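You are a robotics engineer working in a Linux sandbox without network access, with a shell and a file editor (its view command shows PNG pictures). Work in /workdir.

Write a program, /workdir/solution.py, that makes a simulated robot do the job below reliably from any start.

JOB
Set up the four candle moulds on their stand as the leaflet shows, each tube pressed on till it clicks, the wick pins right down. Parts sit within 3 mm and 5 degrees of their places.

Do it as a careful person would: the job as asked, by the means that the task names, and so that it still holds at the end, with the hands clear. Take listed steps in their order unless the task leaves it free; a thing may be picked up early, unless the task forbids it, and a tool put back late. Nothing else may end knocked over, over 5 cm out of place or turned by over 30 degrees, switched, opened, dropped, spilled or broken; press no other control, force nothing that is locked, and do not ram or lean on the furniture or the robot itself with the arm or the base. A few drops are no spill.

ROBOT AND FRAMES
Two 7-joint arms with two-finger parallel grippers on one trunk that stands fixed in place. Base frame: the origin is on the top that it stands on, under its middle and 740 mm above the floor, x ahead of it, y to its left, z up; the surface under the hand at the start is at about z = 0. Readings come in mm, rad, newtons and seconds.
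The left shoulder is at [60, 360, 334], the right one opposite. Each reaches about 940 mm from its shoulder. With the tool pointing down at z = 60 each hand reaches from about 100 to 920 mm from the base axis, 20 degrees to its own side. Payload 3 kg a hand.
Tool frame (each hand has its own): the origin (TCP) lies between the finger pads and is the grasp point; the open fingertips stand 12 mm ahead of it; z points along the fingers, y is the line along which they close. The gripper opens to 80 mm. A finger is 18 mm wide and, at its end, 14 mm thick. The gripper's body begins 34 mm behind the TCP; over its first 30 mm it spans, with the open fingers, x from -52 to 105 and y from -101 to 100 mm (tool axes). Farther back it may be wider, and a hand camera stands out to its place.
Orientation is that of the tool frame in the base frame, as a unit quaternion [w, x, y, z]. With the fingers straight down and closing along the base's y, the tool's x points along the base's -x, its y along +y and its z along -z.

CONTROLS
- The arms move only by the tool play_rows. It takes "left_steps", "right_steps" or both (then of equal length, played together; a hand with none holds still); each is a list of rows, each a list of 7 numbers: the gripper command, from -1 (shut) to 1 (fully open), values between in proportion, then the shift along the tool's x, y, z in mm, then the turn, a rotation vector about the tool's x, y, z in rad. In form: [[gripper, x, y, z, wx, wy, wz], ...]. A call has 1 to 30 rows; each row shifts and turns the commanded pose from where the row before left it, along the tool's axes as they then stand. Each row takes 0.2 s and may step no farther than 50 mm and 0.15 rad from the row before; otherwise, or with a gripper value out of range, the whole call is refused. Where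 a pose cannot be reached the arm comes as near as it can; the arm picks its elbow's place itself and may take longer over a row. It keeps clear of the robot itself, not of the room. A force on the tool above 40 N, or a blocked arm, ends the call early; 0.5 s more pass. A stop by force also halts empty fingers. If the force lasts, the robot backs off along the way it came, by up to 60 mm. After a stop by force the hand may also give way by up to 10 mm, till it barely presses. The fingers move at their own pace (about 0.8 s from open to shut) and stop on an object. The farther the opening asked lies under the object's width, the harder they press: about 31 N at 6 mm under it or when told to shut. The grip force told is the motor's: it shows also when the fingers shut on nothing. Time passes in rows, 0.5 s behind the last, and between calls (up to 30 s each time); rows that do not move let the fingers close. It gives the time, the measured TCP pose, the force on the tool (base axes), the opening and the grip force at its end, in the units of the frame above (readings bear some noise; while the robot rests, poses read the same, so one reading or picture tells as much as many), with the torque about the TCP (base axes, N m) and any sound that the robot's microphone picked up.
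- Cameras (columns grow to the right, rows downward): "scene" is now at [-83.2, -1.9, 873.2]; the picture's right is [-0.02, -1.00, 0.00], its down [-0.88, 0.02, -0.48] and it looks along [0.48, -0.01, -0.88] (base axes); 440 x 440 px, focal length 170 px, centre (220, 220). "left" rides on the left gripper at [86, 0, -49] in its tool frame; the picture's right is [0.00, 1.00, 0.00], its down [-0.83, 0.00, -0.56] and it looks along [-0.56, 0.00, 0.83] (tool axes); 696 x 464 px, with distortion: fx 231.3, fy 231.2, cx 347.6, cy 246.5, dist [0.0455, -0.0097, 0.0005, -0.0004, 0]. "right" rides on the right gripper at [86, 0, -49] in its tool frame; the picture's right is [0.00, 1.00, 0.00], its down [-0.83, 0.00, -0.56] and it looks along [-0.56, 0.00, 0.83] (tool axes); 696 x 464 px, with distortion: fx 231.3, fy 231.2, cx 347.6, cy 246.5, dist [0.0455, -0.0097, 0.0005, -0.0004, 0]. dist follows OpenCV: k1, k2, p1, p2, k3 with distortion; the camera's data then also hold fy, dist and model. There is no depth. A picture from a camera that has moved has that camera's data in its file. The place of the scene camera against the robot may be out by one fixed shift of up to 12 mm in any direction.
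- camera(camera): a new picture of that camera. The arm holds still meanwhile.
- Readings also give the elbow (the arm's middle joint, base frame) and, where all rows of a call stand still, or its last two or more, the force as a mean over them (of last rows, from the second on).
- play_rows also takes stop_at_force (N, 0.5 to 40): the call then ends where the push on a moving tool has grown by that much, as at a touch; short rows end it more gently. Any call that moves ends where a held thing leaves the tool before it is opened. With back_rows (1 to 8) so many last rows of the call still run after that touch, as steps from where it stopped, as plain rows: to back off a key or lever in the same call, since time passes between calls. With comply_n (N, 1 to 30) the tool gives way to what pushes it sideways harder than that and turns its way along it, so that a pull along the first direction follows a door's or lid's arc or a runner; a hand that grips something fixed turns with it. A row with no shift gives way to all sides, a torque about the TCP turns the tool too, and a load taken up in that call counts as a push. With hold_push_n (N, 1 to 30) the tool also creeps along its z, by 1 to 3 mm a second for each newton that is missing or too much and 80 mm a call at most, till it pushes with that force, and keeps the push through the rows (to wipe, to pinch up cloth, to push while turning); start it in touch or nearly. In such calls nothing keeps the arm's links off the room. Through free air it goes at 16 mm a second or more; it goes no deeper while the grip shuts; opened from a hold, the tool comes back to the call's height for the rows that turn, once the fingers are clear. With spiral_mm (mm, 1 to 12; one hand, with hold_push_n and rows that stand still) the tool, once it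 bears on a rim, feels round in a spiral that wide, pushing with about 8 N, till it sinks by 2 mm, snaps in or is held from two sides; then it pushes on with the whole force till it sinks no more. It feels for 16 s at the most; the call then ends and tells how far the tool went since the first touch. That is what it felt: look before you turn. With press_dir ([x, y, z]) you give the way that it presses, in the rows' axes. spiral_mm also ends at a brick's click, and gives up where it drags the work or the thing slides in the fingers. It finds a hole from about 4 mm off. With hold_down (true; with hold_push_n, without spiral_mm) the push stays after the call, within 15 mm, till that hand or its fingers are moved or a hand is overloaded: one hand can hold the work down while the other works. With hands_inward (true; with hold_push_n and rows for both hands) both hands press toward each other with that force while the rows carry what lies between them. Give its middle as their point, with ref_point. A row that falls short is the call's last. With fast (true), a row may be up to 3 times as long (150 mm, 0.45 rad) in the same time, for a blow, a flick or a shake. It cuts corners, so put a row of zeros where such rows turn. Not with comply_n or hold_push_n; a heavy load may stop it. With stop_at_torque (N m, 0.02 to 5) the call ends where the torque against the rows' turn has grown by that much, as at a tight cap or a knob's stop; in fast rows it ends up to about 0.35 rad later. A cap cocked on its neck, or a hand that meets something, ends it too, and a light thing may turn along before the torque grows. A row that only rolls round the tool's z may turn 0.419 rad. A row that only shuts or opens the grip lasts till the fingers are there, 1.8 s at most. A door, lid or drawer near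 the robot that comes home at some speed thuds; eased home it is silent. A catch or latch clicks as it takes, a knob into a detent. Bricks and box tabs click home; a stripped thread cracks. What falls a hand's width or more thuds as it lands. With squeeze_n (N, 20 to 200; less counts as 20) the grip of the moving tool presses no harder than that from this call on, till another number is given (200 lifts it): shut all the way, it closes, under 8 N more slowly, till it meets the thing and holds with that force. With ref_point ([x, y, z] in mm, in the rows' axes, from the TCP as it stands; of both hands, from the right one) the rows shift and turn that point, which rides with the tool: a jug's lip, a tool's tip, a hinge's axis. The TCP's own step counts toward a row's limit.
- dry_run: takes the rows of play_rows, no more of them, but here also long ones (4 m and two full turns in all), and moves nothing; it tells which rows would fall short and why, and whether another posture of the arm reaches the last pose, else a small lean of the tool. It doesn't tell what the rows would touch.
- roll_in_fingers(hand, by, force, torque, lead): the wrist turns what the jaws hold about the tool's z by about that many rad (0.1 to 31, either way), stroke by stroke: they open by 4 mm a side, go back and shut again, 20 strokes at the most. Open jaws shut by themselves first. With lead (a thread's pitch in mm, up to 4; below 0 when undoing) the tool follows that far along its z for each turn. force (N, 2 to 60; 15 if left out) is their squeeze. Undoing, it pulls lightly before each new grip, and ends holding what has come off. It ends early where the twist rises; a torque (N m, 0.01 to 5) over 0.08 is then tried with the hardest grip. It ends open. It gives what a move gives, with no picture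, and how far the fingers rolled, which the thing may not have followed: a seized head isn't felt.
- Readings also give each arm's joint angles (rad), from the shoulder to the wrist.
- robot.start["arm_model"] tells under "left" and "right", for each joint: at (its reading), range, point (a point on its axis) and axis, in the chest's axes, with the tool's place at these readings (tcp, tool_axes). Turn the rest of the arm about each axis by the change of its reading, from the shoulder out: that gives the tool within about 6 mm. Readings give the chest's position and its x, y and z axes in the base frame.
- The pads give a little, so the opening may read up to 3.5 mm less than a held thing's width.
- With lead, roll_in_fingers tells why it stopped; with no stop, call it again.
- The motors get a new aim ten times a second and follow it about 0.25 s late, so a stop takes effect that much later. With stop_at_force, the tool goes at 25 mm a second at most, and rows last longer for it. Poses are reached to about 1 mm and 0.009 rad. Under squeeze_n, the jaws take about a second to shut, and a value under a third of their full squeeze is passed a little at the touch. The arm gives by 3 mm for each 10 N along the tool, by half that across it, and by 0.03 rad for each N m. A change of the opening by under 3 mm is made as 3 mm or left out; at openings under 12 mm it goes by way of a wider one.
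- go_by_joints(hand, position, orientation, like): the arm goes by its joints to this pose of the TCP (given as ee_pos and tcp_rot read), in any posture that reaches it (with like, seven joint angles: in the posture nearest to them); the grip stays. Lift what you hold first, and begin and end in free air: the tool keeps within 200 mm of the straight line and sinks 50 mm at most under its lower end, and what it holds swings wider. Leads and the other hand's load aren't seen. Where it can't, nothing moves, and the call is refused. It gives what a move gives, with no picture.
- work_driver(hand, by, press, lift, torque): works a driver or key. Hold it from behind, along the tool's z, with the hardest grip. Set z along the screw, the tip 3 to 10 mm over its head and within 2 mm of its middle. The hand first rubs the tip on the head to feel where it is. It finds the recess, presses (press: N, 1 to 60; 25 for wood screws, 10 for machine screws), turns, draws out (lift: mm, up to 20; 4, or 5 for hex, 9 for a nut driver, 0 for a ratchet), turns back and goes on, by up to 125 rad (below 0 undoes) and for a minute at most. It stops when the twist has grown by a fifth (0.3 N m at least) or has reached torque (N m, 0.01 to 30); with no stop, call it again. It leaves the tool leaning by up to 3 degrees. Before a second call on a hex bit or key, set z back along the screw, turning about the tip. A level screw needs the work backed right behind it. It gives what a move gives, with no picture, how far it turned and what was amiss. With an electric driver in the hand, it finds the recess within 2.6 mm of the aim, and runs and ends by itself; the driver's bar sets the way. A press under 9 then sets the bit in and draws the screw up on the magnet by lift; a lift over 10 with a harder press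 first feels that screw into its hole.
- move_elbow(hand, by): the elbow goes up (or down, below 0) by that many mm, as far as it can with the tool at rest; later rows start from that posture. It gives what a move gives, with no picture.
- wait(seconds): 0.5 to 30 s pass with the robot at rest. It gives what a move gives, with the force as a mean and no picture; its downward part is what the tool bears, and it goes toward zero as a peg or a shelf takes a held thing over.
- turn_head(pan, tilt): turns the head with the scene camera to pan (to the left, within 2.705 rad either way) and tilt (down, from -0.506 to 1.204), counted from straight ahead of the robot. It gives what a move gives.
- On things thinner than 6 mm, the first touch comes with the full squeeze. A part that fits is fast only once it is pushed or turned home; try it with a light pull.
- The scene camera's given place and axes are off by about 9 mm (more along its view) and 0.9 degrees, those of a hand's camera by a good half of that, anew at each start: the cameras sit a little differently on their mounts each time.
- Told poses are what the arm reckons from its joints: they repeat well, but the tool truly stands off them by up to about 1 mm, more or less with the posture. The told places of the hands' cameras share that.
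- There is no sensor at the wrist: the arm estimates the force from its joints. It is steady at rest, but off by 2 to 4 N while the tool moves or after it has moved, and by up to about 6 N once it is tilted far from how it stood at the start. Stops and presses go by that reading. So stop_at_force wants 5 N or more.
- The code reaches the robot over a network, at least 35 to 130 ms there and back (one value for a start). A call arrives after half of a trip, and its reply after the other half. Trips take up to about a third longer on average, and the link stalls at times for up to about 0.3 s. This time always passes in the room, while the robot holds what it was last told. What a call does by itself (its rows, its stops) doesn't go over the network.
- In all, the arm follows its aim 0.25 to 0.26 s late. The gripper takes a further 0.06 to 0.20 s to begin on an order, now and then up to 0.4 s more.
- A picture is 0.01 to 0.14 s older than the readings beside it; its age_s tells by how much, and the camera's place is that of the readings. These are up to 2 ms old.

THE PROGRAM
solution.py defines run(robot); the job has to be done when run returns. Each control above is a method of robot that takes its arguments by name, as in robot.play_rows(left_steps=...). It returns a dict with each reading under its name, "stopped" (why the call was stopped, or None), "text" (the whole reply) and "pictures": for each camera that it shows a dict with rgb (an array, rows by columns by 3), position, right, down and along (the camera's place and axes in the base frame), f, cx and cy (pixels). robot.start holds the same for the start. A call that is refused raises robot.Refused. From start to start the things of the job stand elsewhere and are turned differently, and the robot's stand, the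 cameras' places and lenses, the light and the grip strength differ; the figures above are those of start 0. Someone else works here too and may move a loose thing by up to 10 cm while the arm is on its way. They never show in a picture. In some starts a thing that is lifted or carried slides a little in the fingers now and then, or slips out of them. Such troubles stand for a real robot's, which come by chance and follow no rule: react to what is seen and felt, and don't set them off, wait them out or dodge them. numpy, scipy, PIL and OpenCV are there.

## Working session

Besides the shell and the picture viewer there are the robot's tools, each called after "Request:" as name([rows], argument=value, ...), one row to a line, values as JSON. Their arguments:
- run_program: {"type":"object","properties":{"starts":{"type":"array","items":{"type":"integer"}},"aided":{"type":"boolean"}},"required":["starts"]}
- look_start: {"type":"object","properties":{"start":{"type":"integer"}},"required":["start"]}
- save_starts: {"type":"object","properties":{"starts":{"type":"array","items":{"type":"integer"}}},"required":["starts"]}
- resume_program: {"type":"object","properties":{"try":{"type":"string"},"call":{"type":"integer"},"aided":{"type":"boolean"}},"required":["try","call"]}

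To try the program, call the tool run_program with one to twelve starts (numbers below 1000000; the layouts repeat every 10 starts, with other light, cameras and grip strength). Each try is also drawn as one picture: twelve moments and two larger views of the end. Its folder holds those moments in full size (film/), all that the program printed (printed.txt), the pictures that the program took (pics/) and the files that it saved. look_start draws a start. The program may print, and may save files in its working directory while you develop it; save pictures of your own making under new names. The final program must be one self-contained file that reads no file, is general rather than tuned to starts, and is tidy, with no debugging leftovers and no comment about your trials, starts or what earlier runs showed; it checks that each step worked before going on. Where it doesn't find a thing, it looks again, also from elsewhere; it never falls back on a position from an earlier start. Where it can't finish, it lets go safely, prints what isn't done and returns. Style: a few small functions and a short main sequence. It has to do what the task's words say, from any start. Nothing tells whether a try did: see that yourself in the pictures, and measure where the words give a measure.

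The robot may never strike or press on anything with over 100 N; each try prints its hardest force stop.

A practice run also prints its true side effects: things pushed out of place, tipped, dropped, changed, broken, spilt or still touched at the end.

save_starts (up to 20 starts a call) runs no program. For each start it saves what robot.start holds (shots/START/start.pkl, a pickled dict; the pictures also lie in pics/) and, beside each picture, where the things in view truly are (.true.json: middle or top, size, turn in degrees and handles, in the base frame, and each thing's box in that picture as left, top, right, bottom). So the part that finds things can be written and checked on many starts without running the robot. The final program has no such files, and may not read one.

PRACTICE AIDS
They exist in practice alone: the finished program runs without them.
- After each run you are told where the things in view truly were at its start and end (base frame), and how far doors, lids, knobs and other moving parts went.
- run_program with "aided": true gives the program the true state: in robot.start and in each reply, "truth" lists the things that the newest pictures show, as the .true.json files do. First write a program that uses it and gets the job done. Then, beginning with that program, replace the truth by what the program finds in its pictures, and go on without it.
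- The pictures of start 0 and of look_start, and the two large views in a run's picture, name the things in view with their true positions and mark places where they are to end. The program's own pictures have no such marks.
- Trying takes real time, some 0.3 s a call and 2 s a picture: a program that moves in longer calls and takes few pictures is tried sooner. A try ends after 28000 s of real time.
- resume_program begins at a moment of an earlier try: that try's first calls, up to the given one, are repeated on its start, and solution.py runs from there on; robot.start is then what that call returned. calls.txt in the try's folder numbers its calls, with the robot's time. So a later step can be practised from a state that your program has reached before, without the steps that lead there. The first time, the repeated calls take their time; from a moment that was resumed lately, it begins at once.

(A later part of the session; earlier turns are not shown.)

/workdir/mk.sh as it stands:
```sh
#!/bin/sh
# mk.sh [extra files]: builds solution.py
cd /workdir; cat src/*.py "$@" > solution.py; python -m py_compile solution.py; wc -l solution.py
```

```bash
cd /workdir; cat src/g_plan.py src/h_moves.py src/z_main.py
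```

```text
# ---------------------------------------------------------------- choosing a grasp

PLAY = 14            # how much wider than a part the fingers open
LEANS = (-45, -30, -20, -10, 0, 10, 20, 30, 45)
# A grasp with the part's poses at its start and its end, and whether that end is only a stop on the way.
Way = namedtuple("Way", "cost grasp start goal aside")


class Grasp:
    """One arm's hold on a part: the tool's pose on it, the part's width there, and what speaks against it."""

    def __init__(self, arm, part, yaw=0, shift=0, lean=0):
        tip = moved(downward(lean), fingers(0)[0])[:, 2].min()
        self.arm, self.part, self.yaw, self.lean = arm, part, yaw, lean
        self.key = arm, part, yaw, shift, lean
        self.tool = level(shift, 0, TIPS[part.kind] - tip, yaw) @ downward(lean)
        points = moved(inv(level(shift, yaw=yaw)), part.edges[:, :3])
        self.width = np.ptp(points[abs(points[:, 0]) < 30, 1])
        self.cost = 0.3 * abs(lean) + 0.0025 * shift ** 2 + min(abs(yaw), 20)

    def postures(self, pose, solids):
        """The best few of the part's like poses in which the hand has room: cost, wrist roll and pose."""
        found = []
        for like in (pose @ level(yaw=turn) for turn in range(0, 360, self.part.turn)):
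            tool = like @ self.tool
            ease = min(self.arm.ease(at_height(tool, z)) for z in (tool[2, 3], 125, 300))
            if ease > 0:
                bulk = self.arm.bulk(tool)
                room = min(clearance(bulk, np.vstack([solids, solids_at(self.part, like)])), bulk[:, 2].min())
                gap = clearance(moved(tool, np.vstack(fingers(self.width + PLAY))), solids)
                if room > 4 and gap > 2:
                    found.append((120 / room + 50 / gap + 200 / (ease + 10), self.arm.polar(tool)[3], like))
        return sorted(found, key=lambda posture: posture[0])[:4]


def grasps(arms, part, rough=False):
    """Rough grasps, askew on the part, will do to lay it aside."""
    askew = {60: (-15, 15), 90: (-15, 15), 180: (-15, 15, 90)}.get(part.turn, ())
    yaws = (0, *askew) if rough and part.kind != "bar" else (0,)
    shifts = {"bar": range(-160, 161, 20), "shaft": (-40, -55, -70)}.get(part.kind, (0,))
    return [Grasp(arm, part, *numbers) for arm in arms for numbers in itertools.product(yaws, shifts, LEANS)]


def holds(candidates, pose, solids):
    return {grasp: postures for grasp in candidates if (postures := grasp.postures(pose, solids))}


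def ways(takes, goal, solids, aside=False):
    """The ways from some holds to a goal in one grasp, the best first."""
    found = [Way(grasp.cost + take + give + 0.02 * abs(new_roll - roll), grasp, start, end, aside)
             for grasp, gives in holds(takes, goal, solids).items()
             for (take, roll, start), (give, new_roll, end) in itertools.product(takes[grasp], gives)]
    return sorted(found, key=lambda way: way.cost)


def detours(bench, part, takes, solids, later):
    """Ways from some holds to free spots on the table, from which the part can go to its seat later."""
    finals = holds(grasps(bench.arms, part), bench.stand.pose @ part.seat, later)
    spots = [level(x, y, 0, yaw) for x in range(120, 540, 40) for y in range(-440, 441, 40)
             for yaw in range(0, part.turn, 45)]
    found = []
    for spot in sorted(spots, key=lambda spot: length(spot[:2, 3] - part.pose[:2, 3])):
        if takes and len(found) < 30 and beside(moved(spot, part.edges[:, :3]), solids).min() > 20:
            onward = ways(finals, spot, later)
            if onward:
                found += [way._replace(cost=way.cost + onward[0].cost) for way in ways(takes, spot, solids, True)[:2]]
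    return found


def look_height(part):
    return 200 + TIPS[part.kind] / 2


def first_possible(bench, candidates, margin):
    """The best way whose path is clear and, by some margin, within its arm's reach."""
    tried = Counter()
    for way in sorted(candidates, key=lambda way: way.cost + 15 * bench.failures[way.grasp.key]):
        arm, part, tool = way.grasp.arm, way.grasp.part, way.grasp.tool
        tried[way.grasp, way.start.tobytes()] += 1
        if tried[way.grasp, way.start.tobytes()] > 2 or len(tried) > 40:
            continue
        bench.park(bench.other(arm))
        take, give = way.start @ tool, way.goal @ tool
        path = [*bench.route(arm, arm.pose, take, look_height(part), bounds=MAST_AND_WALLS), take,
                *bench.route(arm, take, give, give[2, 3] + DEPTHS[part.kind] + 20, part, inv(tool), MAST_AND_WALLS),
                give]
        if max(pose[2, 3] for pose in path) < 450 and all(arm.reaches(path, margin, side) for side in (-1, 1)):
            return way
    return None


def plan(bench, part, coming=(), held=None):
    """A way to a part's seat, or aside if that is hard, given that some parts are to be set before it."""
    solids = np.vstack([bench.solids(but=part), MAST_AND_WALLS, ARM_BASES])
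    later = np.vstack([solids, *(solids_at(other, bench.stand.pose @ other.seat) for other in coming)])
    in_hand = held and {held: [(0, 0, part.pose)]}
    direct = ways(in_hand or holds(grasps(bench.arms, part), part.pose, later), bench.stand.pose @ part.seat, later)
    way = first_possible(bench, [way for way in direct if way.cost < 50], 8)
    if not way and part.kind != "pin":
        takes = in_hand or holds(grasps(bench.arms, part, rough=True), part.pose, solids)
        direct += detours(bench, part, takes, solids, later)
    return way or first_possible(bench, direct, 8) or first_possible(bench, direct, 0)


def plan_pick_up(bench, fallen):
    """A way on which one hand takes a fallen part up to its place of rest."""
    solids = np.vstack([bench.solids(but=fallen), MAST_AND_WALLS, ARM_BASES])
    steep = [grasp for grasp in grasps(bench.arms, fallen, rough=True) if grasp.yaw < 90 and -30 <= grasp.lean <= 20]
    return first_possible(bench, [Way(grasp.cost + cost, grasp, start, grasp.arm.rest @ inv(grasp.tool), True)
                                  for grasp, postures in holds(steep, fallen.pose, solids).items()
                                  for cost, _, start in postures], 0)


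# ---------------------------------------------------------------- handling

HOVER = 40           # the height over a grasp from which the hand takes its last look
TOUCH, FIRM = 8, 34  # N


def locate(bench, thing, picture, last):
    """Takes a close look at a thing on the table, which has to show in the last one, and follows what has moved."""
    if thing in bench.follow([picture]):
        thing.put(match(thing, thing.pose, [picture])[1])
    elif last or in_view(thing, [picture], 0.7):
        if thing is not bench.block:
            thing.put(None)
        raise NotDone(f"the {thing.name} was not seen")


def locate_stand(bench, picture):
    """Takes a close look at the stand, as far as it shows past the parts on it."""
    stand = bench.stand
    picture = picture.without(part.points[part.edges[:, 2] < 30] for part in bench.parts if part.carrier is stand)
    pose, agreement = fit(stand.edges, flat(stand.pose), [picture], (2, 2, 1, 0.15, 0.15, 1), (5, 3, 2))
    if agreement > SURE:
        stand.put(pose)
    elif agreement < SURE / 2 and in_view(stand, [picture], 0.15):
        raise NotDone("the stand was not seen")


def shut(grasp):
    arm, part = grasp.arm, grasp.part
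    if not 0.7 * grasp.width - 2 < arm.grip(0) < grasp.width + 4:
        raise NotDone(f"the {part.name} was not gripped")
    part.put(arm.pose @ inv(grasp.tool), arm)


def take(bench, way):
    """Picks a part up, unless things have moved since the way was planned; tells whether it did."""
    arm, part, tool = way.grasp.arm, way.grasp.part, way.grasp.tool
    planned, like = bench.solids(), inv(part.pose) @ way.start
    arm.grip(way.grasp.width + PLAY)
    bench.travel(arm, way.start @ tool, least=look_height(part))
    for last in (False, True):
        if part.carrier is not bench.stand:
            locate(bench, part.carrier or part, arm.snap(), last)
        if length((bench.solids() - planned)[:, :2]).max() > 6:
            return False
        arm.go(raised(part.pose @ like @ tool, HOVER))
    part.place = part.place @ like
    part.source = copy.copy(part)
    part.put(None)
    arm.go(part.source.pose @ tool, stop_at_force=10)
    shut(way.grasp)
    arm.go(raised(arm.pose, 45 if part.kind == "pin" else 20), step=10)
    return True


def hand_over(bench, first):
    """Passes a fallen part, which has turned straight in the first grasp, to the other hand; gives that one's grasp."""
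    giver, taker, fallen = first.arm, bench.other(first.arm), first.part
    second = Grasp(taker, fallen.part, fallen.cross)
    roll = 0 if fallen.kind == "shaft" else -fallen.cross / 2
    meeting = level(440, 0, 430, -90 * taker.side) @ downward(90) @ level(yaw=roll)
    offer = meeting @ inv(fallen.lie @ second.tool) @ level(yaw=-first.yaw) @ first.tool
    bench.park(giver)
    giver.sweep(offer)
    taker.grip(second.width + PLAY)
    taker.sweep(meeting @ level(z=-HOVER))
    taker.go(meeting, stop_at_force=10)
    shut(second)
    fallen.put(None)
    giver.grip(first.width + PLAY)
    giver.go(offer @ level(z=-HOVER))
    bench.park(giver)
    bench.park(taker)
    return second


def weigh_up(part, picture):
    """Sees how a part sits in the fingers, in which it may have slid down and tipped."""
    tool, poses = inv(part.place), [raised(part.pose, -slide) for slide in (0, 4, 8)]
    if part.kind == "pin":
        tip, rest = part.edges[part.edges[:, 2] == 0], part.edges[part.edges[:, 2] > 0]
        pose, _ = best(fit(rest, pose, [picture], (3, 1, 3, 1, 0, 0), (5, 3, 2), pivot=tool) for pose in poses)
        pose, _ = fit(tip, pose, [picture], (0, 0, 0, 0, 10, 0), (14, 5, 2), pivot=tool)
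    else:
        fits = [refine(part, pose, [picture], (1, 0.5, 1, 0.5, 1, 1), 8, pivot=tool) for pose in poses]
        pose, _ = best((pose, agreement - 0.02 * length(between(part.pose, pose)[:3])) for pose, agreement in fits)
    part.put(pose, part.carrier)


def seat_of(bench, part, picture):
    """The part's seat as a close picture shows it; a pin's is found by the holes of the bar."""
    if part.kind == "pin":
        picture = picture.without(pin.points[pin.edges[:, 2] > 120] for pin in bench.pins if pin.carrier is bench.stand)
        bar, _ = fit(bench.bar.edges, flat(bench.bar.pose, SEATS["bar"]), [picture], (1, 2, 0, 0, 0, 0.5), (4, 3, 2))
        seat = bar @ inv(bench.bar.seat) @ part.seat
    else:
        locate_stand(bench, picture)
        seat = bench.stand.pose @ part.seat
    return flat(seat, seat[2, 3])


def aim(bench, part, like):
    """The tool's pose at which the part in its fingers is in its seat."""
    picture = part.carrier.snap()
    weigh_up(part, picture)
    return seat_of(bench, part, picture.without([part.points])) @ like @ inv(part.place)


def lower(arm, goal):
    """Goes down till it touches; tells how far above the goal that is."""
    arm.move(raised(goal, -7), step=5, stop_at_force=TOUCH)
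    return arm.pose[2, 3] - goal[2, 3]


def feel(arm):
    """Feels round for the opening, pushing lightly downward."""
    arm.stay(hold_push_n=TOUCH, spiral_mm=4, press_dir=(-arm.pose[2, :3]).tolist())


def press(arm):
    """Presses down harder and harder till it clicks; tells whether it did."""
    for _ in range(16):
        if arm.clicked or arm.read("force")[2] > FIRM:
            break
        arm.play(arm.rows([arm.pose, raised(arm.pose, -1.5)]))
    arm.play(arm.rows([arm.pose, raised(arm.pose, 0.3 * max(arm.read("force")[2] - 3, 0))]))
    return arm.clicked


def insert(bench, way):
    """Carries the part in hand to the stand and lets it down into its seat; a pin may slide the last of the way."""
    arm, part = way.grasp.arm, way.grasp.part
    depth, like = DEPTHS[part.kind], inv(bench.stand.pose @ part.seat) @ way.goal
    nearly, goal = 21 if part.kind == "pin" else min(depth - 2, 6), way.goal @ inv(part.place)
    # A bar would hide the stand, and a pin's tip shows best against the plain wood between two holes.
    aside = {"bar": (0, 90, 0), "pin": (-36 * np.sign(part.seat[0, 3]), 0, 0)}.get(part.kind, (0, 0, 0))
    lookout = level(*bench.stand.pose[:3, :3] @ aside)
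    bench.travel(arm, lookout @ goal, least=goal[2, 3] + depth + 22)
    for _ in range(4):
        goal = aim(bench, part, like)
        arm.go(lookout @ raised(goal, depth + 12))
        goal = aim(bench, part, like)
        arm.go(raised(goal, depth + 12))
        arm.clicked = False
        if lower(arm, goal) > nearly:
            if part.kind != "pin":
                feel(arm)
            lower(arm, at_height(arm.pose, goal[2, 3]))
        if arm.pose[2, 3] - goal[2, 3] < nearly and (part.kind != "tube" or press(arm)):
            return
        arm.go(at_height(arm.pose, goal[2, 3] + depth + 22), step=20)
        arm.go(lookout @ arm.pose)
    raise NotDone(f"the {part.name} did not go in")


def set_down(bench, part, pose):
    """Lowers the part in hand to a pose on the table or, feeling its way from higher up, in a hole."""
    arm = part.carrier
    bench.travel(arm, pose @ inv(part.place), least=TIPS[part.kind] + 60)
    weigh_up(part, arm.snap())
    goal = pose @ inv(part.place)
    arm.go(raised(goal, 15) if pose[2, 3] < 1 else at_height(goal, arm.pose[2, 3]))
    if lower(arm, goal) > 6:
        raise NotDone(f"the {part.name} could not be set down")


def release(grasp, pose, carrier=None):
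    """Opens the fingers, which leaves the part at that pose, and goes up."""
    grasp.arm.grip(grasp.width + PLAY)
    grasp.part.put(pose, carrier)
    grasp.arm.go(raised(grasp.arm.pose, HOVER + 10))


def seated(bench, part, picture):
    """Whether a part shows in its seat; if it is stuck on the way there, that is noted as its pose."""
    seat = seat_of(bench, part, picture)
    edges = part.edges[part.edges[:, 2] > (120 if part.kind == "pin" else 5)]
    slack = (2, 1, 3, 0, 0, 0) if part.kind == "pin" else (1, 1, 2, 2, 2, 2)
    pose, agreement = best(fit(edges, raised(seat, height), [picture], slack, (6, 3, 2)) for height in range(0, 21, 4))
    if agreement < SURE:
        part.put(None)
        raise NotDone(f"the {part.name} does not show in its seat")
    part.put(flat(pose, max(pose[2, 3], seat[2, 3])), bench.stand)
    if agreement < CERTAIN or length(moved(pose, edges[:, :3]) - moved(seat, edges[:, :3])).max() > 4:
        return False
    part.put(bench.stand.pose @ part.seat, bench.stand)
    return True


def deliver(bench, way):
    """Takes the part in hand to the end of its way and leaves it there."""
    part = way.grasp.part
    if way.aside:
        set_down(bench, part, way.goal)
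        release(way.grasp, flat(part.pose))
    else:
        insert(bench, way)
        release(way.grasp, bench.stand.pose @ part.seat, bench.stand)
        part.done = part.kind == "tube" or seated(bench, part, way.grasp.arm.snap())


def let_go(bench, arm):
    """Puts what a hand still holds back where it was, or else down where it is, then opens and lifts the hand."""
    part = bench.load(arm)
    try:
        if part and arm.holding():
            set_down(bench, part, part.source.pose)
    except NotDone:
        if arm.holding():
            lower(arm, raised(arm.pose, -part.points[:, 2].min()))
    if part:
        part.put(None)
    arm.grip(arm.read("width") + PLAY)
    arm.move(at_height(arm.pose, max(arm.pose[2, 3], 320)))


# ---------------------------------------------------------------- the job

def choose(bench, parts, coming):
    """A way for the first of the parts that has one."""
    for part in parts:
        way = plan(bench, part, coming) if part.pose is not None else plan_pick_up(bench, part.fallen)
        if way:
            return way
    raise NotDone(f"there is no way to move the {parts[0].name}")


def carry_out(bench, way):
    if take(bench, way):
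        if isinstance(way.grasp.part, Fallen):
            grasp = hand_over(bench, way.grasp)
            way = plan(bench, grasp.part, held=grasp)
            if not way:
                raise NotDone(f"there is no way on for the {grasp.part.name}")
        deliver(bench, way)


def work(bench, parts, coming=()):
    """Moves the parts to their seats, in any order; if others are coming first, only out of their way."""
    for _ in range(3 * len(parts) + 3):
        left = [part for part in parts if not part.done]
        if not left:
            return
        for arm in bench.arms:
            bench.straighten(arm)
        way = choose(bench, left, coming)
        if coming and not way.aside:
            return
        try:
            carry_out(bench, way)
        except NotDone:
            bench.failures[way.grasp.key] += 1
            raise
    raise NotDone(f"the {left[0].name} does not get to its seat")


def withdraw(bench):
    for arm in bench.arms:
        let_go(bench, arm)
    for arm in bench.arms:
        try:
            bench.park(arm)
        except NotDone:
            arm.swing(arm.rest, arm.read("joint angles"))
            bench.park(arm)


def set_up(bench):
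    withdraw(bench)
    bench.survey()
    work(bench, bench.feet)
    work(bench, [bench.bar], coming=bench.tubes)
    work(bench, bench.tubes)
    work(bench, [bench.bar])
    work(bench, bench.pins)


def run(robot):
    bench = Bench(robot)
    for _ in range(8):
        try:
            set_up(bench)
            break
        except (NotDone, robot.Refused) as trouble:
            print(f"Trouble: {trouble}.")
    with suppress(NotDone, robot.Refused):
        withdraw(bench)
    left = [part.name for part in bench.parts if not part.done]
    print(f"Not set up: {', '.join(left)}." if left else "All four moulds are set up.")
```

```bash
cd /workdir; cat dev/trace.py; cat dev/sum.py; cat dev/drop.py; ./mk.sh dev/trace.py
```

```text
# ---- development tracer
import re, pickle, sys, functools, traceback, time
np.set_printoptions(precision=1, suppress=True, linewidth=200)
LOG = open('log.txt', 'w'); T = dict(t=0, depth=0, n=0, truth=None, calls=0, bench=None)
def log(*a): print(f"{T['t']:6.1f} #{T['calls']:<4d}" + ' ' * T['depth'], *a, file=LOG, flush=True)
def brief(x):
    if isinstance(x, Thing): return x.name
    if isinstance(x, Arm): return x.hand
    if isinstance(x, Grasp): return f'{x.arm.hand} {x.key[2:]}'
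    if isinstance(x, Way):
        G = x.grasp; g = between(downward(), level(yaw=-yaw_of(G.tool)) @ G.tool)
        return f'<{G.part.name} {G.arm.hand} cost {x.cost:.0f} lean {-g[4]:.0f} shift {G.tool[0,3]:.0f} askew {yaw_of(G.tool):.0f} {brief(x.start @ G.tool)} -> {brief(x.goal @ G.tool)}{" ASIDE" * x.aside}>'
    if isinstance(x, np.ndarray) and x.shape == (4, 4): return f'{x[:3, 3]}@{yaw_of(x):.1f}'
    if isinstance(x, (float, np.floating)): return f'{x:.2f}'
    if isinstance(x, (tuple, list)): return '(' + ', '.join(brief(v) for v in x[:6]) + ')'
    if isinstance(x, (Bench, Picture)): return ''
    return str(x)[:60]
def traced(f, args=True, skip=False):
    @functools.wraps(f)
    def g(*a, **k):
        if not skip: log(f.__name__, *(map(brief, a) if args else ()))
        T['depth'] += 1
        try: r = f(*a, **k)
        except Exception as e:
            T['depth'] -= 1
            if not getattr(e, 'told', 0): log('RAISED in', f.__name__, repr(e)); e.told = 1
            raise
        T['depth'] -= 1
        if r is not None: log(f.__name__, *(map(brief, a) if skip and args else ()), '=>', brief(r))
        return r
    return g
ELB = open('elbow.txt', 'w')
class Spy:
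    def __init__(self, robot): self.robot, self.start, self.Refused = robot, robot.start, robot.Refused
    def __getattr__(self, name):
        def call(*a, **k):
            r = getattr(self.robot, name)(*a, **k); T['calls'] += 1; T['t'] = r.get('time_s', T['t'])
            if 'left the tool' in str(r.get('stopped')): log('LOSS', round(T['t'] - T.get('gt', 0), 1), 's after grip at', T.get('gp'), 'truth', [(t['name'], t['centre'], t['tilt']) for t in r.get('truth') or [] if t['tilt'] > 3])
            if name == 'camera': T['shot'] = r['pictures'][k['camera']]; T['truth'] = r.get('truth')
            if 'left_elbow' in r:
                h = k.get('hand') or ('left' if 'left_steps' in k else 'right'); T['ey'] = max(T.get('ey', 0), r['left_elbow'][1], -r['right_elbow'][1])
                print(T['calls'], name, h, r[h + '_ee_pos'], r[h + '_elbow'], r[h + '_joint angles'], file=ELB, flush=True)
            odd = [l for l in r['text'].split('\n') if l and not l.startswith(('left', 'right', 'chest', 'head', 'time', 'stops so'))]
            if name == 'dry_run':
                if 'fall short' in r['text']: T.setdefault('dry', []).append(r['text'][0] + re.search(r'row (\d+)', r['text'])[1] + ('O' if 'other arm' in r['text'] else 'B' if "s body" in r['text'] else 'R'))
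            elif name != 'camera' and (odd or T.get('loud')):
                h = 'left' if 'left_steps' in k else 'right'
                log('~', r[h + '_ee_pos'], r[h + '_force'], r[h + '_width'], *[o.split('(the readings')[0].split('; the commanded')[0].replace('the force on the tool changed by as much as was asked', 'touch') for o in odd])
            return r
        return call
_snap = Arm.snap
def snap(self):
    p = _snap(self); d = dict(T['shot']); b = T['bench']
    d.update(truth=T['truth'], cam=self.hand, tool=self.pose, width=self.read('width'), mount=self.mount, poses={t.name: t.pose for t in b.things + b.known()}, carriers={t.name: brief(t.carrier) for t in b.things + b.known()})
    tag = sys._getframe(1).f_code.co_name; pickle.dump(d, open(f"p{T['n']:03d}_{self.hand}_{tag}.pkl", 'wb')); T['n'] += 1
    return p
Arm.snap = snap
FITS = open('fits.pkl', 'wb')
def spy_fit(f0):
    def g(x, pose, pictures, *a, **k):
        r = f0(x, pose, pictures, *a, **k); f = sys._getframe(1); who = f.f_code.co_name
        if who not in ('match', 'register', 'calibrate', '<genexpr>', 'refine', 'weigh_up') or (who == 'match' and sys._getframe(2).f_code.co_name == 'locate'):
            th = x if isinstance(x, Thing) else (T['bench'].bar if who == 'seat_of' else None) or f.f_locals.get('stand') or f.f_locals.get('thing') or f.f_locals.get('part'); name = th.name.replace('stand', 'candle mould stand') if th else ''
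            tr = [(t['centre'], t['yaw'], t['tilt'], t['foot_top_z'][0]) for t in T['truth'] or [] if t['name'] == name or (name.endswith('pin') and t['name'] == 'wick pin' and length(np.array(t['centre'][:2]) - r[0][:2, 3]) < 15)]
            log(f"fit{T['n'] - 1}", who, th and th.name, between(pose, r[0]), f'agree {r[1]:.2f}', brief(r[0]), *tr)
            pickle.dump((T['n'] - 1, name, getattr(x, 'edges', x), r[0]), FITS); FITS.flush()
        return r
    return g
fit, refine = spy_fit(fit), spy_fit(refine)
_weigh = weigh_up
def weigh_up(part, picture):
    q = part.pose; _weigh(part, picture); r = part.pose
    tr = [(t['centre'][:2], t['foot_top_z'][0], t['yaw'], t['tilt']) for t in T['truth'] or [] if t['name'] == part.name or (part.kind == 'pin' and t['name'] == 'wick pin' and length(np.array(t['centre'][:2]) - r[:2, 3]) < 20)]
    log(f"fit{T['n'] - 1} weigh", between(q, r), brief(r), *tr); pickle.dump((T['n'] - 1, part.name, part.edges, r), FITS); FITS.flush()
_go = Arm.go
def go(self, goal, **k):
    try: _go(self, goal, **k)
    except NotDone: log('GO FAILED', self.hand, brief(goal), between(goal, self.pose), self.read('joint angles'), self.read('force'), [l for l in self.reading['text'].split('\n') if 'reach' in l]); raise
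    if sys._getframe(1).f_code.co_name == 'settle': T.setdefault('miss', []).append(between(goal, self.pose))
Arm.go = go
_init = Bench.__init__
def init(self, robot):
    _init(self, robot); T['bench'] = self
    st = globals().get('STATE')
    if st is None: return
    by = {t.name: t for t in self.things}; T['calls'] = globals().get('CALL', st['calls'])
    for k, (place, c) in st['things'].items(): by[k].place, by[k].carrier = None if place is None else np.array(place), by.get(c); by[k].done = c == 'stand'
    for a, (m, o) in zip(self.arms, st['arms']): a.mount, a.opening = np.array(m), o
    for k, v in globals().get('FALLEN', {}).items(): by[k].fallen.put(np.array(v)); by[k].source = copy.copy(by[k].fallen)
    for k in globals().get('LOST', ()): by[k].source = copy.copy(by[k]); by[k].put(None); globals().pop('STATE', None)
Bench.__init__ = init
_put = Thing.put
def put(self, pose, carrier=None):
    who = sys._getframe(1).f_code.co_name
    if who == 'follow': log('MOVED', self.name, brief(self.pose), '->', brief(pose), f"{sys._getframe(1).f_locals['better']:.2f}")
    if who == 'find': log('FOUND', self.name, brief(pose), brief(carrier), [(f'{s:.2f}', l.name[:5], brief(c)) for s, _, c, l in sys._getframe(1).f_locals['found']])
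    _put(self, pose, carrier)
Thing.put = put
_press = press
def press(*a):
    T['loud'] = 0
    try: return _press(*a)
    finally: T['loud'] = 0
for name in ('carry_out', 'withdraw', 'hand_over', 'deliver'): globals()[name] = traced(globals()[name])
for name in ('lower', 'seated', 'press'): globals()[name] = traced(globals()[name], False, True)
_grip = Arm.grip
def grip(self, o):
    w = _grip(self, o)
    if o == 0: T['gt'], T['gp'] = T['t'], self.read('ee_pos')
    return w
Arm.grip = grip
Arm.swing = traced(Arm.swing)
Arm.grip = traced(Arm.grip, skip=True)
Bench.survey = traced(Bench.survey)
_carry = carry_out
def carry_out(bench, way):
    if any(p.done and p.name == globals().get('STOP') for p in bench.parts): raise SystemExit
    if T.get('dry'): log('DRY', len(T['dry']), dict(Counter(T.pop('dry'))))
    open(f"fallen_{T['calls']}.py", 'w').write('FALLEN = ' + repr({t.name: t.fallen.pose.tolist() for t in bench.parts if t.fallen and t.fallen.pose is not None}) + '\n') if any(isinstance(t, Fallen) for t in bench.known()) else 0
    st = dict(things={t.name: (None if t.place is None else t.place.tolist(), getattr(t.carrier, 'name', None)) for t in bench.things}, arms=[(a.mount.tolist(), a.opening) for a in bench.arms], calls=T['calls'])
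    open(f"state_{T['calls']}.py", 'w').write('STATE = ' + repr(st) + '\n')
    return _carry(bench, way)
_survey, _withdraw = Bench.survey, withdraw
def survey(self):
    if globals().pop('STATE', None) is None: _survey(self)
Bench.survey = survey
def withdraw(bench):
    if 'STATE' not in globals(): _withdraw(bench)
_run = run
def run(robot):
    try: _run(Spy(robot))
    except SystemExit: pass
    except Exception: log(traceback.format_exc()); print(traceback.format_exc()[-600:])
    log('END', time.process_time(), 'elbow y', T.get('ey'))
import glob, re, sys, pickle, numpy as np
for d in sorted(sum((glob.glob(f'/workdir/runs/{g}') for g in sys.argv[1:]), [])):
    L = open(d + '/log.txt').read().split('\n'); cur = ''; ev = []
    for l in L:
        m = re.search(r'carry_out +<(\w\w\w)\S* (?:mould.s )?(\w)\w+ (\w).*?( ASIDE)?>$', l)
        if m: cur = m[1] + m[2]; ev.append(' ' + cur + m[3].upper() + ('>' if m[4] else ''))
        elif 'since the first touch' in l: ev.append('@')
        elif 'seated => False' in l: ev.append('!S')
        elif 'press => False' in l: ev.append('!P')
        elif ' swing ' in l: ev.append('U')
        elif '~' in l and 'left the tool' in l: ev.append('SLIP')
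        elif 'MOVED' in l: ev.append('m')
        elif 'RAISED' in l: ev.append('#')
        elif (m := re.search(r'lower => (\d\d+)', l)) and 'p' == cur[-1]: ev.append('!' + m[1])
    ag = [float(m[1]) for l in L if (m := re.search(r'(?:locate_stand|seated|match|seat_of) .*agree (\S+)', l))]
    last = {}; pins = {}
    for f in sorted(glob.glob(d + '/p*.pkl')):
        p = pickle.load(open(f, 'rb'))
        for t in p['truth'] or []:
            if t['name'] == 'wick pin':
                for k in [k for k in pins if np.hypot(k[0] - t['centre'][0], k[1] - t['centre'][1]) < 20]: del pins[k]
                pins[tuple(t['centre'][:2])] = t['foot_top_z'][0]
            else: last[t['name']] = t
    msg = ''
    if last:
        s = last['candle mould stand']; c = complex(*s['centre'][:2]); r = np.exp(1j * np.radians(s['yaw'])); worst = 0
        for sh, x in (('round', -108), ('square', -36), ('hexagonal', 36), ('oval', 108)):
            for k, z in (('foot', 11), ('tube', 27)):
                t = last[f'{sh} {k}']; worst = max(worst, abs(complex(*t['centre'][:2]) - c - r * x))
                if t['foot_top_z'][0] != z or t['tilt'] > 1: msg += f" {sh} {k} z{t['foot_top_z'][0]} t{t['tilt']}"
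            zs = [z for k, z in pins.items() if abs(complex(*k) - c - r * x) < 4]
            if zs != [13]: msg += f' {sh} pin {zs}'
        if last['wick bar']['foot_top_z'][0] not in (121, 122): msg += ' bar'
        msg = f'worst {worst:.1f}' + msg
    e = L[-2].split()
    print(d.split('/')[-1][4:], ''.join(ev), '|', f'minag {min(ag, default=0):.2f}', msg, 'cpu', e[3][:4] if len(e) > 3 else e, 'elb', e[-1])

_take = take
def take(bench, way):
    if not _take(bench, way): return False
    arm, part = way.grasp.arm, way.grasp.part
    if DROPS.get(part.name):
        up, dx, dy, *tilt = DROPS[part.name].pop(0); log('DROP', part.name, up, dx, dy, tilt)
        arm.go(raised(arm.pose, up))
        arm.play(arm.rows([level(dx * t, dy * t) @ arm.pose @ frame(turn=(0, sum(tilt) * t, 0)) for t in np.linspace(0, 1, 13)]))
        arm.grip(80); arm.robot.wait(seconds=3); arm.snap(); arm.grip(0)
        log('TRUTH', [(t['name'], t['centre'], t['yaw'], t['tilt']) for t in T['truth'] or [] if t['tilt'] > 3 or t['name'] == part.name])
        raise NotDone('test drop')
    return True
1314 solution.py
```

Request:
run_program(starts=[120,121,122,123,124,125,126,127,128,129], aided=true)

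```text
start 120: the program ran to its end; ended at 698 s after 568 calls; force stops 0; side effects: none; picture: runs/026_start120/film.png
truly, at the start (base frame, mm): candle mould stand middle [322.0, 34.0, 70.0], turned -88.0 degrees; round foot middle [466.0, 178.0, 13.0], turned -63.0 degrees; square foot middle [297.0, 291.0, 13.0], turned -84.0 degrees; hexagonal foot middle [345.0, 366.0, 13.0], turned -77.0 degrees; oval foot middle [412.0, 369.0, 13.0], turned -86.0 degrees; wick bar middle [203.0, 129.0, 7.0], turned -95.0 degrees; wick pin middle [564.0, 365.0, 77.0], turned -122.0 degrees; wick pin middle [543.0, 331.0, 77.0], turned -122.0 degrees; wick pin middle [522.0, 296.0, 77.0], turned -122.0 degrees; wick pin middle [501.0, 262.0, 77.0], turned -122.0 degrees; round tube middle [192.0, -282.0, 40.0], turned -105.0 degrees; square tube middle [365.0, -338.0, 40.0], turned -111.0 degrees; hexagonal tube middle [227.0, -177.0, 40.0], turned -87.0 degrees; oval tube middle [246.0, -287.0, 40.0], turned -84.0 degrees; leaflet middle [552.0, -106.0, 133.0], turned -89.0 degrees; pin block middle [531.0, 313.0, 25.0], turned -122.0 degrees
truly, at the end (base frame, mm): candle mould stand middle [322.0, 34.0, 70.0], turned -88.0 degrees; square foot middle [321.0, 70.0, 24.0], turned 92.0 degrees; hexagonal foot middle [323.0, -3.0, 24.0], turned -148.0 degrees; oval foot middle [326.0, -74.0, 24.0], turned -87.0 degrees; wick bar middle [322.0, 34.0, 129.0], turned -88.0 degrees; wick pin middle [327.0, -73.0, 84.0], turned 92.0 degrees; wick pin middle [323.0, -2.0, 84.0], turned -88.0 degrees; round tube middle [317.0, 142.0, 67.0], turned -164.0 degrees; square tube middle [321.0, 70.0, 67.0], turned 2.0 degrees; hexagonal tube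 middle [323.0, -3.0, 67.0], turned -148.0 degrees; oval tube middle [326.0, -74.0, 67.0], turned 93.0 degrees; pin block middle [531.0, 314.0, 25.0], turned -121.0 degrees; square candle middle [660.0, -510.0, 41.0], turned -70.0 degrees; hexagonal candle middle [660.0, -430.0, 41.0], turned -90.0 degrees
All four moulds are set up.

start 121: the program ran to its end; ended at 622 s after 483 calls; force stops 0; side effects: none; picture: runs/026_start121/film.png
truly, at the start (base frame, mm): candle mould stand middle [301.0, 39.0, 70.0], turned -98.0 degrees; round foot middle [363.0, 272.0, 13.0], turned -105.0 degrees; square foot middle [257.0, 264.0, 13.0], turned -95.0 degrees; hexagonal foot middle [352.0, 385.0, 13.0], turned -109.0 degrees; oval foot middle [255.0, 397.0, 13.0], turned -107.0 degrees; wick pin middle [471.0, 410.0, 77.0], turned -87.0 degrees; wick pin middle [473.0, 370.0, 77.0], turned -88.0 degrees; wick pin middle [475.0, 330.0, 77.0], turned -87.0 degrees; wick pin middle [477.0, 290.0, 77.0], turned -87.0 degrees; round tube middle [146.0, -242.0, 40.0], turned -71.0 degrees; square tube middle [452.0, -275.0, 40.0], turned -98.0 degrees; hexagonal tube middle [276.0, -227.0, 40.0], turned -103.0 degrees; oval tube middle [365.0, -220.0, 40.0], turned -113.0 degrees; leaflet middle [588.0, 21.0, 133.0], turned -76.0 degrees; pin block middle [473.0, 349.0, 25.0], turned -87.0 degrees
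truly, at the end (base frame, mm): candle mould stand middle [301.0, 39.0, 70.0], turned -98.0 degrees; square foot middle [306.0, 75.0, 24.0], turned 172.0 degrees; hexagonal foot middle [296.0, 4.0, 24.0], turned 142.0 degrees; oval foot middle [287.0, -67.0, 24.0], turned -98.0 degrees; wick bar middle [301.0, 39.0, 129.0], turned -98.0 degrees; wick pin middle [296.0, 3.0, 83.0], turned -98.0 degrees; wick pin middle [286.0, -68.0, 83.0], turned -97.0 degrees; square tube middle [306.0, 75.0, 67.0], turned -7.0 degrees; hexagonal tube middle [296.0, 4.0, 67.0], turned -158.0 degrees; oval tube middle [287.0, -67.0, 67.0], turned -98.0 degrees; pin block middle [473.0, 349.0, 25.0], turned -88.0 degrees; square candle middle [660.0, -510.0, 41.0], turned -70.0 degrees; hexagonal candle middle [660.0, -430.0, 41.0], turned -90.0 degrees
All four moulds are set up.

start 122: the program ran to its end; ended at 690 s after 532 calls; force stops 0; side effects: none; picture: runs/026_start122/film.png
truly, at the start (base frame, mm): candle mould stand middle [307.0, 25.0, 70.0], turned -87.0 degrees; round foot middle [351.0, 264.0, 13.0], turned -104.0 degrees; hexagonal foot middle [347.0, 364.0, 13.0], turned -76.0 degrees; oval foot middle [241.0, 362.0, 13.0], turned -117.0 degrees; wick pin middle [477.0, 359.0, 77.0], turned -103.0 degrees; wick pin middle [468.0, 320.0, 77.0], turned -103.0 degrees; wick pin middle [459.0, 281.0, 77.0], turned -103.0 degrees; wick pin middle [450.0, 242.0, 77.0], turned -103.0 degrees; round tube middle [207.0, -250.0, 40.0], turned -121.0 degrees; square tube middle [368.0, -354.0, 40.0], turned -84.0 degrees; hexagonal tube middle [296.0, -221.0, 40.0], turned -96.0 degrees; oval tube middle [372.0, -269.0, 40.0], turned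 -61.0 degrees; leaflet middle [584.0, -72.0, 133.0], turned -76.0 degrees; pin block middle [463.0, 300.0, 25.0], turned -103.0 degrees
truly, at the end (base frame, mm): candle mould stand middle [307.0, 25.0, 70.0], turned -87.0 degrees; hexagonal foot middle [309.0, -11.0, 24.0], turned -147.0 degrees; oval foot middle [313.0, -82.0, 24.0], turned -89.0 degrees; wick bar middle [307.0, 25.0, 129.0], turned -87.0 degrees; wick pin middle [313.0, -83.0, 83.0], turned -87.0 degrees; wick pin middle [309.0, -12.0, 83.0], turned -87.0 degrees; round tube middle [301.0, 132.0, 67.0], turned -178.0 degrees; square tube middle [305.0, 61.0, 67.0], turned 3.0 degrees; hexagonal tube middle [309.0, -11.0, 67.0], turned -27.0 degrees; oval tube middle [313.0, -82.0, 67.0], turned 93.0 degrees; pin block middle [462.0, 300.0, 25.0], turned -102.0 degrees; square candle middle [660.0, -510.0, 41.0], turned -70.0 degrees; hexagonal candle middle [660.0, -430.0, 41.0], turned -90.0 degrees
Trouble: the right hand did not get where it should.
All four moulds are set up.

start 123: the program ran to its end; ended at 683 s after 529 calls; force stops 0; side effects: none; picture: runs/026_start123/film.png
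truly, at the start (base frame, mm): candle mould stand middle [295.0, 4.0, 70.0], turned -84.0 degrees; round foot middle [367.0, 261.0, 13.0], turned -105.0 degrees; hexagonal foot middle [368.0, 382.0, 13.0], turned -125.0 degrees; wick bar middle [168.0, -20.0, 7.0], turned -80.0 degrees; wick pin middle [461.0, 369.0, 77.0], turned -55.0 degrees; wick pin middle [483.0, 336.0, 77.0], turned -55.0 degrees; wick pin middle [506.0, 303.0, 77.0], turned -55.0 degrees; wick pin middle [529.0, 270.0, 77.0], turned -55.0 degrees; square tube middle [348.0, -346.0, 40.0], turned -98.0 degrees; leaflet middle [578.0, -11.0, 133.0], turned -108.0 degrees; pin block middle [495.0, 318.0, 25.0], turned -55.0 degrees
truly, at the end (base frame, mm): candle mould stand middle [295.0, 4.0, 70.0], turned -84.0 degrees; square foot middle [291.0, 40.0, 24.0], turned -84.0 degrees; hexagonal foot middle [298.0, -31.0, 24.0], turned 156.0 degrees; oval foot middle [305.0, -103.0, 24.0], turned 96.0 degrees; wick bar middle [295.0, 4.0, 129.0], turned -84.0 degrees; wick pin middle [298.0, -31.0, 83.0], turned -84.0 degrees; wick pin middle [305.0, -104.0, 83.0], turned -85.0 degrees; round tube middle [285.0, 112.0, 67.0], turned -160.0 degrees; square tube middle [291.0, 40.0, 67.0], turned 6.0 degrees; hexagonal tube middle [298.0, -31.0, 67.0], turned -144.0 degrees; oval tube middle [305.0, -103.0, 67.0], turned -84.0 degrees; pin block middle [494.0, 318.0, 25.0], turned -55.0 degrees; square candle middle [660.0, -510.0, 41.0], turned -70.0 degrees; hexagonal candle middle [660.0, -430.0, 41.0], turned -90.0 degrees
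All four moulds are set up.

start 124: the program ran to its end; ended at 695 s after 571 calls; force stops 0; side effects: none; picture: runs/026_start124/film.png
truly, at the start (base frame, mm): candle mould stand middle [292.0, 49.0, 70.0], turned -92.0 degrees; round foot middle [376.0, 285.0, 13.0], turned -74.0 degrees; square foot middle [152.0, 247.0, 13.0], turned -124.0 degrees; hexagonal foot middle [423.0, 365.0, 13.0], turned -100.0 degrees; oval foot middle [190.0, 341.0, 13.0], turned -83.0 degrees; wick bar middle [186.0, 11.0, 7.0], turned -86.0 degrees; wick pin middle [530.0, 406.0, 77.0], turned -100.0 degrees; wick pin middle [523.0, 367.0, 77.0], turned -100.0 degrees; wick pin middle [516.0, 327.0, 77.0], turned -100.0 degrees; wick pin middle [509.0, 288.0, 77.0], turned -100.0 degrees; round tube middle [170.0, -292.0, 40.0], turned -113.0 degrees; square tube middle [438.0, -239.0, 40.0], turned -126.0 degrees; hexagonal tube middle [259.0, -184.0, 40.0], turned -79.0 degrees; oval tube middle [443.0, -153.0, 40.0], turned -126.0 degrees; hexagonal candle middle [660.0, -380.0, 41.0], turned -90.0 degrees; square candle middle [660.0, -460.0, 41.0], turned -70.0 degrees
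truly, at the end (base frame, mm): candle mould stand middle [292.0, 49.0, 70.0], turned -92.0 degrees; round foot middle [296.0, 156.0, 24.0], turned -45.0 degrees; square foot middle [293.0, 85.0, 24.0], turned -92.0 degrees; hexagonal foot middle [291.0, 13.0, 24.0], turned -152.0 degrees; oval foot middle [289.0, -59.0, 24.0], turned -91.0 degrees; wick bar middle [292.0, 50.0, 129.0], turned -92.0 degrees; wick pin middle [289.0, -58.0, 84.0], turned -92.0 degrees; wick pin middle [291.0, 14.0, 84.0], turned -91.0 degrees; round tube middle [296.0, 156.0, 67.0], turned 160.0 degrees; square tube middle [293.0, 85.0, 67.0], turned -92.0 degrees; hexagonal tube middle [291.0, 13.0, 67.0], turned -92.0 degrees; oval tube middle [289.0, -59.0, 67.0], turned -91.0 degrees; pin block middle [518.0, 346.0, 25.0], turned -100.0 degrees; square candle middle [660.0, -460.0, 41.0], turned -70.0 degrees
All four moulds are set up.

start 125: the program ran to its end; ended at 627 s after 513 calls; force stops 0; side effects: none; picture: runs/026_start125/film.png
truly, at the start (base frame, mm): candle mould stand middle [265.0, 39.0, 70.0], turned -94.0 degrees; round foot middle [311.0, 288.0, 13.0], turned -92.0 degrees; square foot middle [222.0, 287.0, 13.0], turned -72.0 degrees; hexagonal foot middle [314.0, 397.0, 13.0], turned -74.0 degrees; oval foot middle [214.0, 405.0, 13.0], turned -118.0 degrees; wick bar middle [141.0, 56.0, 7.0], turned -97.0 degrees; wick pin middle [451.0, 377.0, 77.0], turned -104.0 degrees; wick pin middle [442.0, 339.0, 77.0], turned -104.0 degrees; wick pin middle [432.0, 300.0, 77.0], turned -104.0 degrees; wick pin middle [423.0, 261.0, 77.0], turned -104.0 degrees; round tube middle [296.0, -308.0, 40.0], turned -107.0 degrees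; square tube middle [409.0, -276.0, 40.0], turned -85.0 degrees; hexagonal tube middle [185.0, -210.0, 40.0], turned -123.0 degrees; oval tube middle [335.0, -206.0, 40.0], turned -84.0 degrees; leaflet middle [575.0, -87.0, 133.0], turned -90.0 degrees; pin block middle [436.0, 318.0, 25.0], turned -104.0 degrees
truly, at the end (base frame, mm): candle mould stand middle [265.0, 39.0, 70.0], turned -94.0 degrees; round foot middle [273.0, 147.0, 24.0], turned -88.0 degrees; square foot middle [268.0, 75.0, 24.0], turned -94.0 degrees; hexagonal foot middle [263.0, 4.0, 24.0], turned -154.0 degrees; oval foot middle [258.0, -67.0, 24.0], turned -94.0 degrees; wick bar middle [266.0, 39.0, 129.0], turned -94.0 degrees; wick pin middle [258.0, -68.0, 83.0], turned -94.0 degrees; wick pin middle [263.0, 4.0, 83.0], turned -94.0 degrees; round tube middle [273.0, 147.0, 67.0], turned 175.0 degrees; square tube middle [268.0, 75.0, 67.0], turned -4.0 degrees; hexagonal tube middle [263.0, 4.0, 67.0], turned -35.0 degrees; oval tube middle [258.0, -67.0, 67.0], turned -94.0 degrees; pin block middle [435.0, 319.0, 25.0], turned -104.0 degrees; square candle middle [610.0, -510.0, 41.0], turned -70.0 degrees; hexagonal candle middle [610.0, -430.0, 41.0], turned -90.0 degrees
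All four moulds are set up.

start 126: the program ran to its end; ended at 625 s after 517 calls; force stops 0; side effects: none; picture: runs/026_start126/film.png
truly, at the start (base frame, mm): candle mould stand middle [257.0, 0.0, 70.0], turned -99.0 degrees; round foot middle [301.0, 253.0, 13.0], turned -77.0 degrees; square foot middle [223.0, 276.0, 13.0], turned -112.0 degrees; hexagonal foot middle [318.0, 345.0, 13.0], turned -85.0 degrees; oval foot middle [145.0, 243.0, 13.0], turned -59.0 degrees; wick bar middle [133.0, -51.0, 7.0], turned -94.0 degrees; wick pin middle [405.0, 385.0, 77.0], turned -65.0 degrees; wick pin middle [422.0, 349.0, 77.0], turned -65.0 degrees; wick pin middle [439.0, 313.0, 77.0], turned -65.0 degrees; wick pin middle [456.0, 277.0, 77.0], turned -65.0 degrees; round tube middle [186.0, -297.0, 40.0], turned -102.0 degrees; square tube middle [419.0, -338.0, 40.0], turned -119.0 degrees; hexagonal tube middle [233.0, -252.0, 40.0], turned -81.0 degrees; oval tube middle [406.0, -217.0, 40.0], turned -109.0 degrees; leaflet middle [575.0, -122.0, 133.0], turned -90.0 degrees; pin block middle [430.0, 330.0, 25.0], turned -65.0 degrees
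truly, at the end (base frame, mm): candle mould stand middle [257.0, 0.0, 70.0], turned -99.0 degrees; square foot middle [262.0, 35.0, 24.0], turned 171.0 degrees; hexagonal foot middle [251.0, -35.0, 24.0], turned -99.0 degrees; oval foot middle [240.0, -107.0, 24.0], turned 81.0 degrees; wick bar middle [256.0, 0.0, 129.0], turned -99.0 degrees; wick pin middle [251.0, -36.0, 83.0], turned -99.0 degrees; wick pin middle [241.0, -107.0, 83.0], turned -98.0 degrees; round tube middle [273.0, 106.0, 67.0], turned -179.0 degrees; square tube middle [262.0, 35.0, 67.0], turned -99.0 degrees; hexagonal tube middle [251.0, -35.0, 67.0], turned -159.0 degrees; oval tube middle [240.0, -107.0, 67.0], turned -99.0 degrees; pin block middle [430.0, 330.0, 25.0], turned -65.0 degrees; square candle middle [610.0, -510.0, 41.0], turned -70.0 degrees; hexagonal candle middle [610.0, -430.0, 41.0], turned -90.0 degrees
All four moulds are set up.

start 127: the program ran to its end; ended at 682 s after 565 calls; force stops 0; side effects: none; picture: runs/026_start127/film.png
truly, at the start (base frame, mm): candle mould stand middle [331.0, 21.0, 70.0], turned -94.0 degrees; round foot middle [373.0, 267.0, 13.0], turned -81.0 degrees; square foot middle [299.0, 264.0, 13.0], turned -57.0 degrees; hexagonal foot middle [370.0, 354.0, 13.0], turned -75.0 degrees; oval foot middle [252.0, 395.0, 13.0], turned -96.0 degrees; wick bar middle [213.0, 127.0, 7.0], turned -88.0 degrees; wick pin middle [455.0, 319.0, 77.0], turned -91.0 degrees; wick pin middle [455.0, 279.0, 77.0], turned -91.0 degrees; wick pin middle [454.0, 239.0, 77.0], turned -91.0 degrees; wick pin middle [453.0, 199.0, 77.0], turned -91.0 degrees; round tube middle [226.0, -329.0, 40.0], turned -97.0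 degrees; square tube middle [349.0, -300.0, 40.0], turned -96.0 degrees; hexagonal tube middle [202.0, -243.0, 40.0], turned -116.0 degrees; oval tube middle [329.0, -208.0, 40.0], turned -96.0 degrees; leaflet middle [563.0, -93.0, 133.0], turned -106.0 degrees; pin block middle [453.0, 258.0, 25.0], turned -91.0 degrees
truly, at the end (base frame, mm): candle mould stand middle [331.0, 21.0, 70.0], turned -94.0 degrees; square foot middle [333.0, 57.0, 24.0], turned -94.0 degrees; hexagonal foot middle [328.0, -15.0, 24.0], turned -154.0 degrees; oval foot middle [324.0, -86.0, 24.0], turned -92.0 degrees; wick bar middle [331.0, 21.0, 129.0], turned -94.0 degrees; wick pin middle [324.0, -86.0, 84.0], turned -94.0 degrees; wick pin middle [328.0, -15.0, 83.0], turned -94.0 degrees; round tube middle [338.0, 128.0, 67.0], turned -167.0 degrees; square tube middle [333.0, 57.0, 67.0], turned -4.0 degrees; hexagonal tube middle [328.0, -15.0, 67.0], turned -94.0 degrees; oval tube middle [324.0, -86.0, 67.0], turned -94.0 degrees; square candle middle [660.0, -510.0, 41.0], turned -70.0 degrees; pin block middle [453.0, 258.0, 25.0], turned -91.0 degrees; hexagonal candle middle [660.0, -430.0, 41.0], turned -90.0 degrees
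Trouble: a part slipped out of the left hand.
All four moulds are set up.

start 128: the program ran to its end; ended at 931 s after 742 calls; force stops 0; side effects: none; picture: runs/026_start128/film.png
truly, at the start (base frame, mm): candle mould stand middle [294.0, 51.0, 70.0], turned -92.0 degrees; round foot middle [363.0, 297.0, 13.0], turned -97.0 degrees; square foot middle [283.0, 329.0, 13.0], turned -59.0 degrees; hexagonal foot middle [371.0, 418.0, 13.0], turned -85.0 degrees; oval foot middle [197.0, 369.0, 13.0], turned -102.0 degrees; wick bar middle [170.0, 40.0, 7.0], turned -77.0 degrees; wick pin middle [447.0, 410.0, 77.0], turned -55.0 degrees; wick pin middle [470.0, 378.0, 77.0], turned -55.0 degrees; wick pin middle [493.0, 345.0, 77.0], turned -55.0 degrees; wick pin middle [516.0, 312.0, 77.0], turned -55.0 degrees; square tube middle [348.0, -299.0, 40.0], turned -69.0 degrees; hexagonal tube middle [196.0, -189.0, 40.0], turned -74.0 degrees; oval tube middle [305.0, -175.0, 40.0], turned -87.0 degrees; leaflet middle [573.0, -22.0, 133.0], turned -108.0 degrees; pin block middle [481.0, 360.0, 25.0], turned -55.0 degrees
truly, at the end (base frame, mm): candle mould stand middle [294.0, 51.0, 70.0], turned -92.0 degrees; hexagonal foot middle [293.0, 16.0, 24.0], turned -152.0 degrees; oval foot middle [291.0, -56.0, 24.0], turned -92.0 degrees; wick bar middle [295.0, 51.0, 129.0], turned -92.0 degrees; wick pin middle [294.0, 15.0, 84.0], turned -92.0 degrees; wick pin middle [291.0, -57.0, 84.0], turned -92.0 degrees; square tube middle [295.0, 87.0, 67.0], turned -2.0 degrees; hexagonal tube middle [293.0, 16.0, 67.0], turned -152.0 degrees; oval tube middle [291.0, -56.0, 67.0], turned 88.0 degrees; pin block middle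 [481.0, 360.0, 25.0], turned -55.0 degrees; square candle middle [660.0, -460.0, 41.0], turned -70.0 degrees
Trouble: there is no way to move the oval foot.
Trouble: there is no way to move the oval foot.
Trouble: there is no way to move the oval foot.
Trouble: the right hand did not get where it should.
All four moulds are set up.

start 129: the program ran to its end; ended at 650 s after 538 calls; force stops 0; side effects: none; picture: runs/026_start129/film.png
truly, at the start (base frame, mm): candle mould stand middle [324.0, 18.0, 70.0], turned -80.0 degrees; round foot middle [467.0, 173.0, 13.0], turned -76.0 degrees; square foot middle [175.0, 228.0, 13.0], turned -66.0 degrees; hexagonal foot middle [382.0, 301.0, 13.0], turned -91.0 degrees; oval foot middle [287.0, 252.0, 13.0], turned -104.0 degrees; wick bar middle [158.0, -22.0, 7.0], turned -99.0 degrees; wick pin middle [518.0, 364.0, 77.0], turned -95.0 degrees; wick pin middle [515.0, 324.0, 77.0], turned -95.0 degrees; wick pin middle [511.0, 284.0, 77.0], turned -95.0 degrees; wick pin middle [507.0, 244.0, 77.0], turned -95.0 degrees; round tube middle [238.0, -352.0, 40.0], turned -106.0 degrees; square tube middle [350.0, -314.0, 40.0], turned -54.0 degrees; hexagonal tube middle [249.0, -223.0, 40.0], turned -64.0 degrees; oval tube middle [416.0, -216.0, 40.0], turned -79.0 degrees; leaflet middle [576.0, -138.0, 133.0], turned -95.0 degrees; pin block middle [512.0, 303.0, 25.0], turned -95.0 degrees
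truly, at the end (base frame, mm): candle mould stand middle [324.0, 18.0, 70.0], turned -80.0 degrees; round foot middle [305.0, 123.0, 24.0], turned -104.0 degrees; square foot middle [318.0, 52.0, 24.0], turned -80.0 degrees; hexagonal foot middle [329.0, -18.0, 24.0], turned -140.0 degrees; oval foot middle [342.0, -89.0, 24.0], turned -80.0 degrees; wick bar middle [323.0, 18.0, 129.0], turned -80.0 degrees; wick pin middle [341.0, -88.0, 84.0], turned -62.0 degrees; wick pin middle [329.0, -17.0, 84.0], turned -80.0 degrees; round tube middle [305.0, 123.0, 67.0], turned 177.0 degrees; square tube middle [318.0, 52.0, 67.0], turned 100.0 degrees; hexagonal tube middle [329.0, -18.0, 67.0], turned -20.0 degrees; oval tube middle [342.0, -89.0, 67.0], turned -80.0 degrees; pin block middle [511.0, 303.0, 25.0], turned -95.0 degrees; square candle middle [660.0, -510.0, 41.0], turned -70.0 degrees; hexagonal candle middle [660.0, -430.0, 41.0], turned -90.0 degrees
Trouble: a part slipped out of the left hand.
All four moulds are set up.
```

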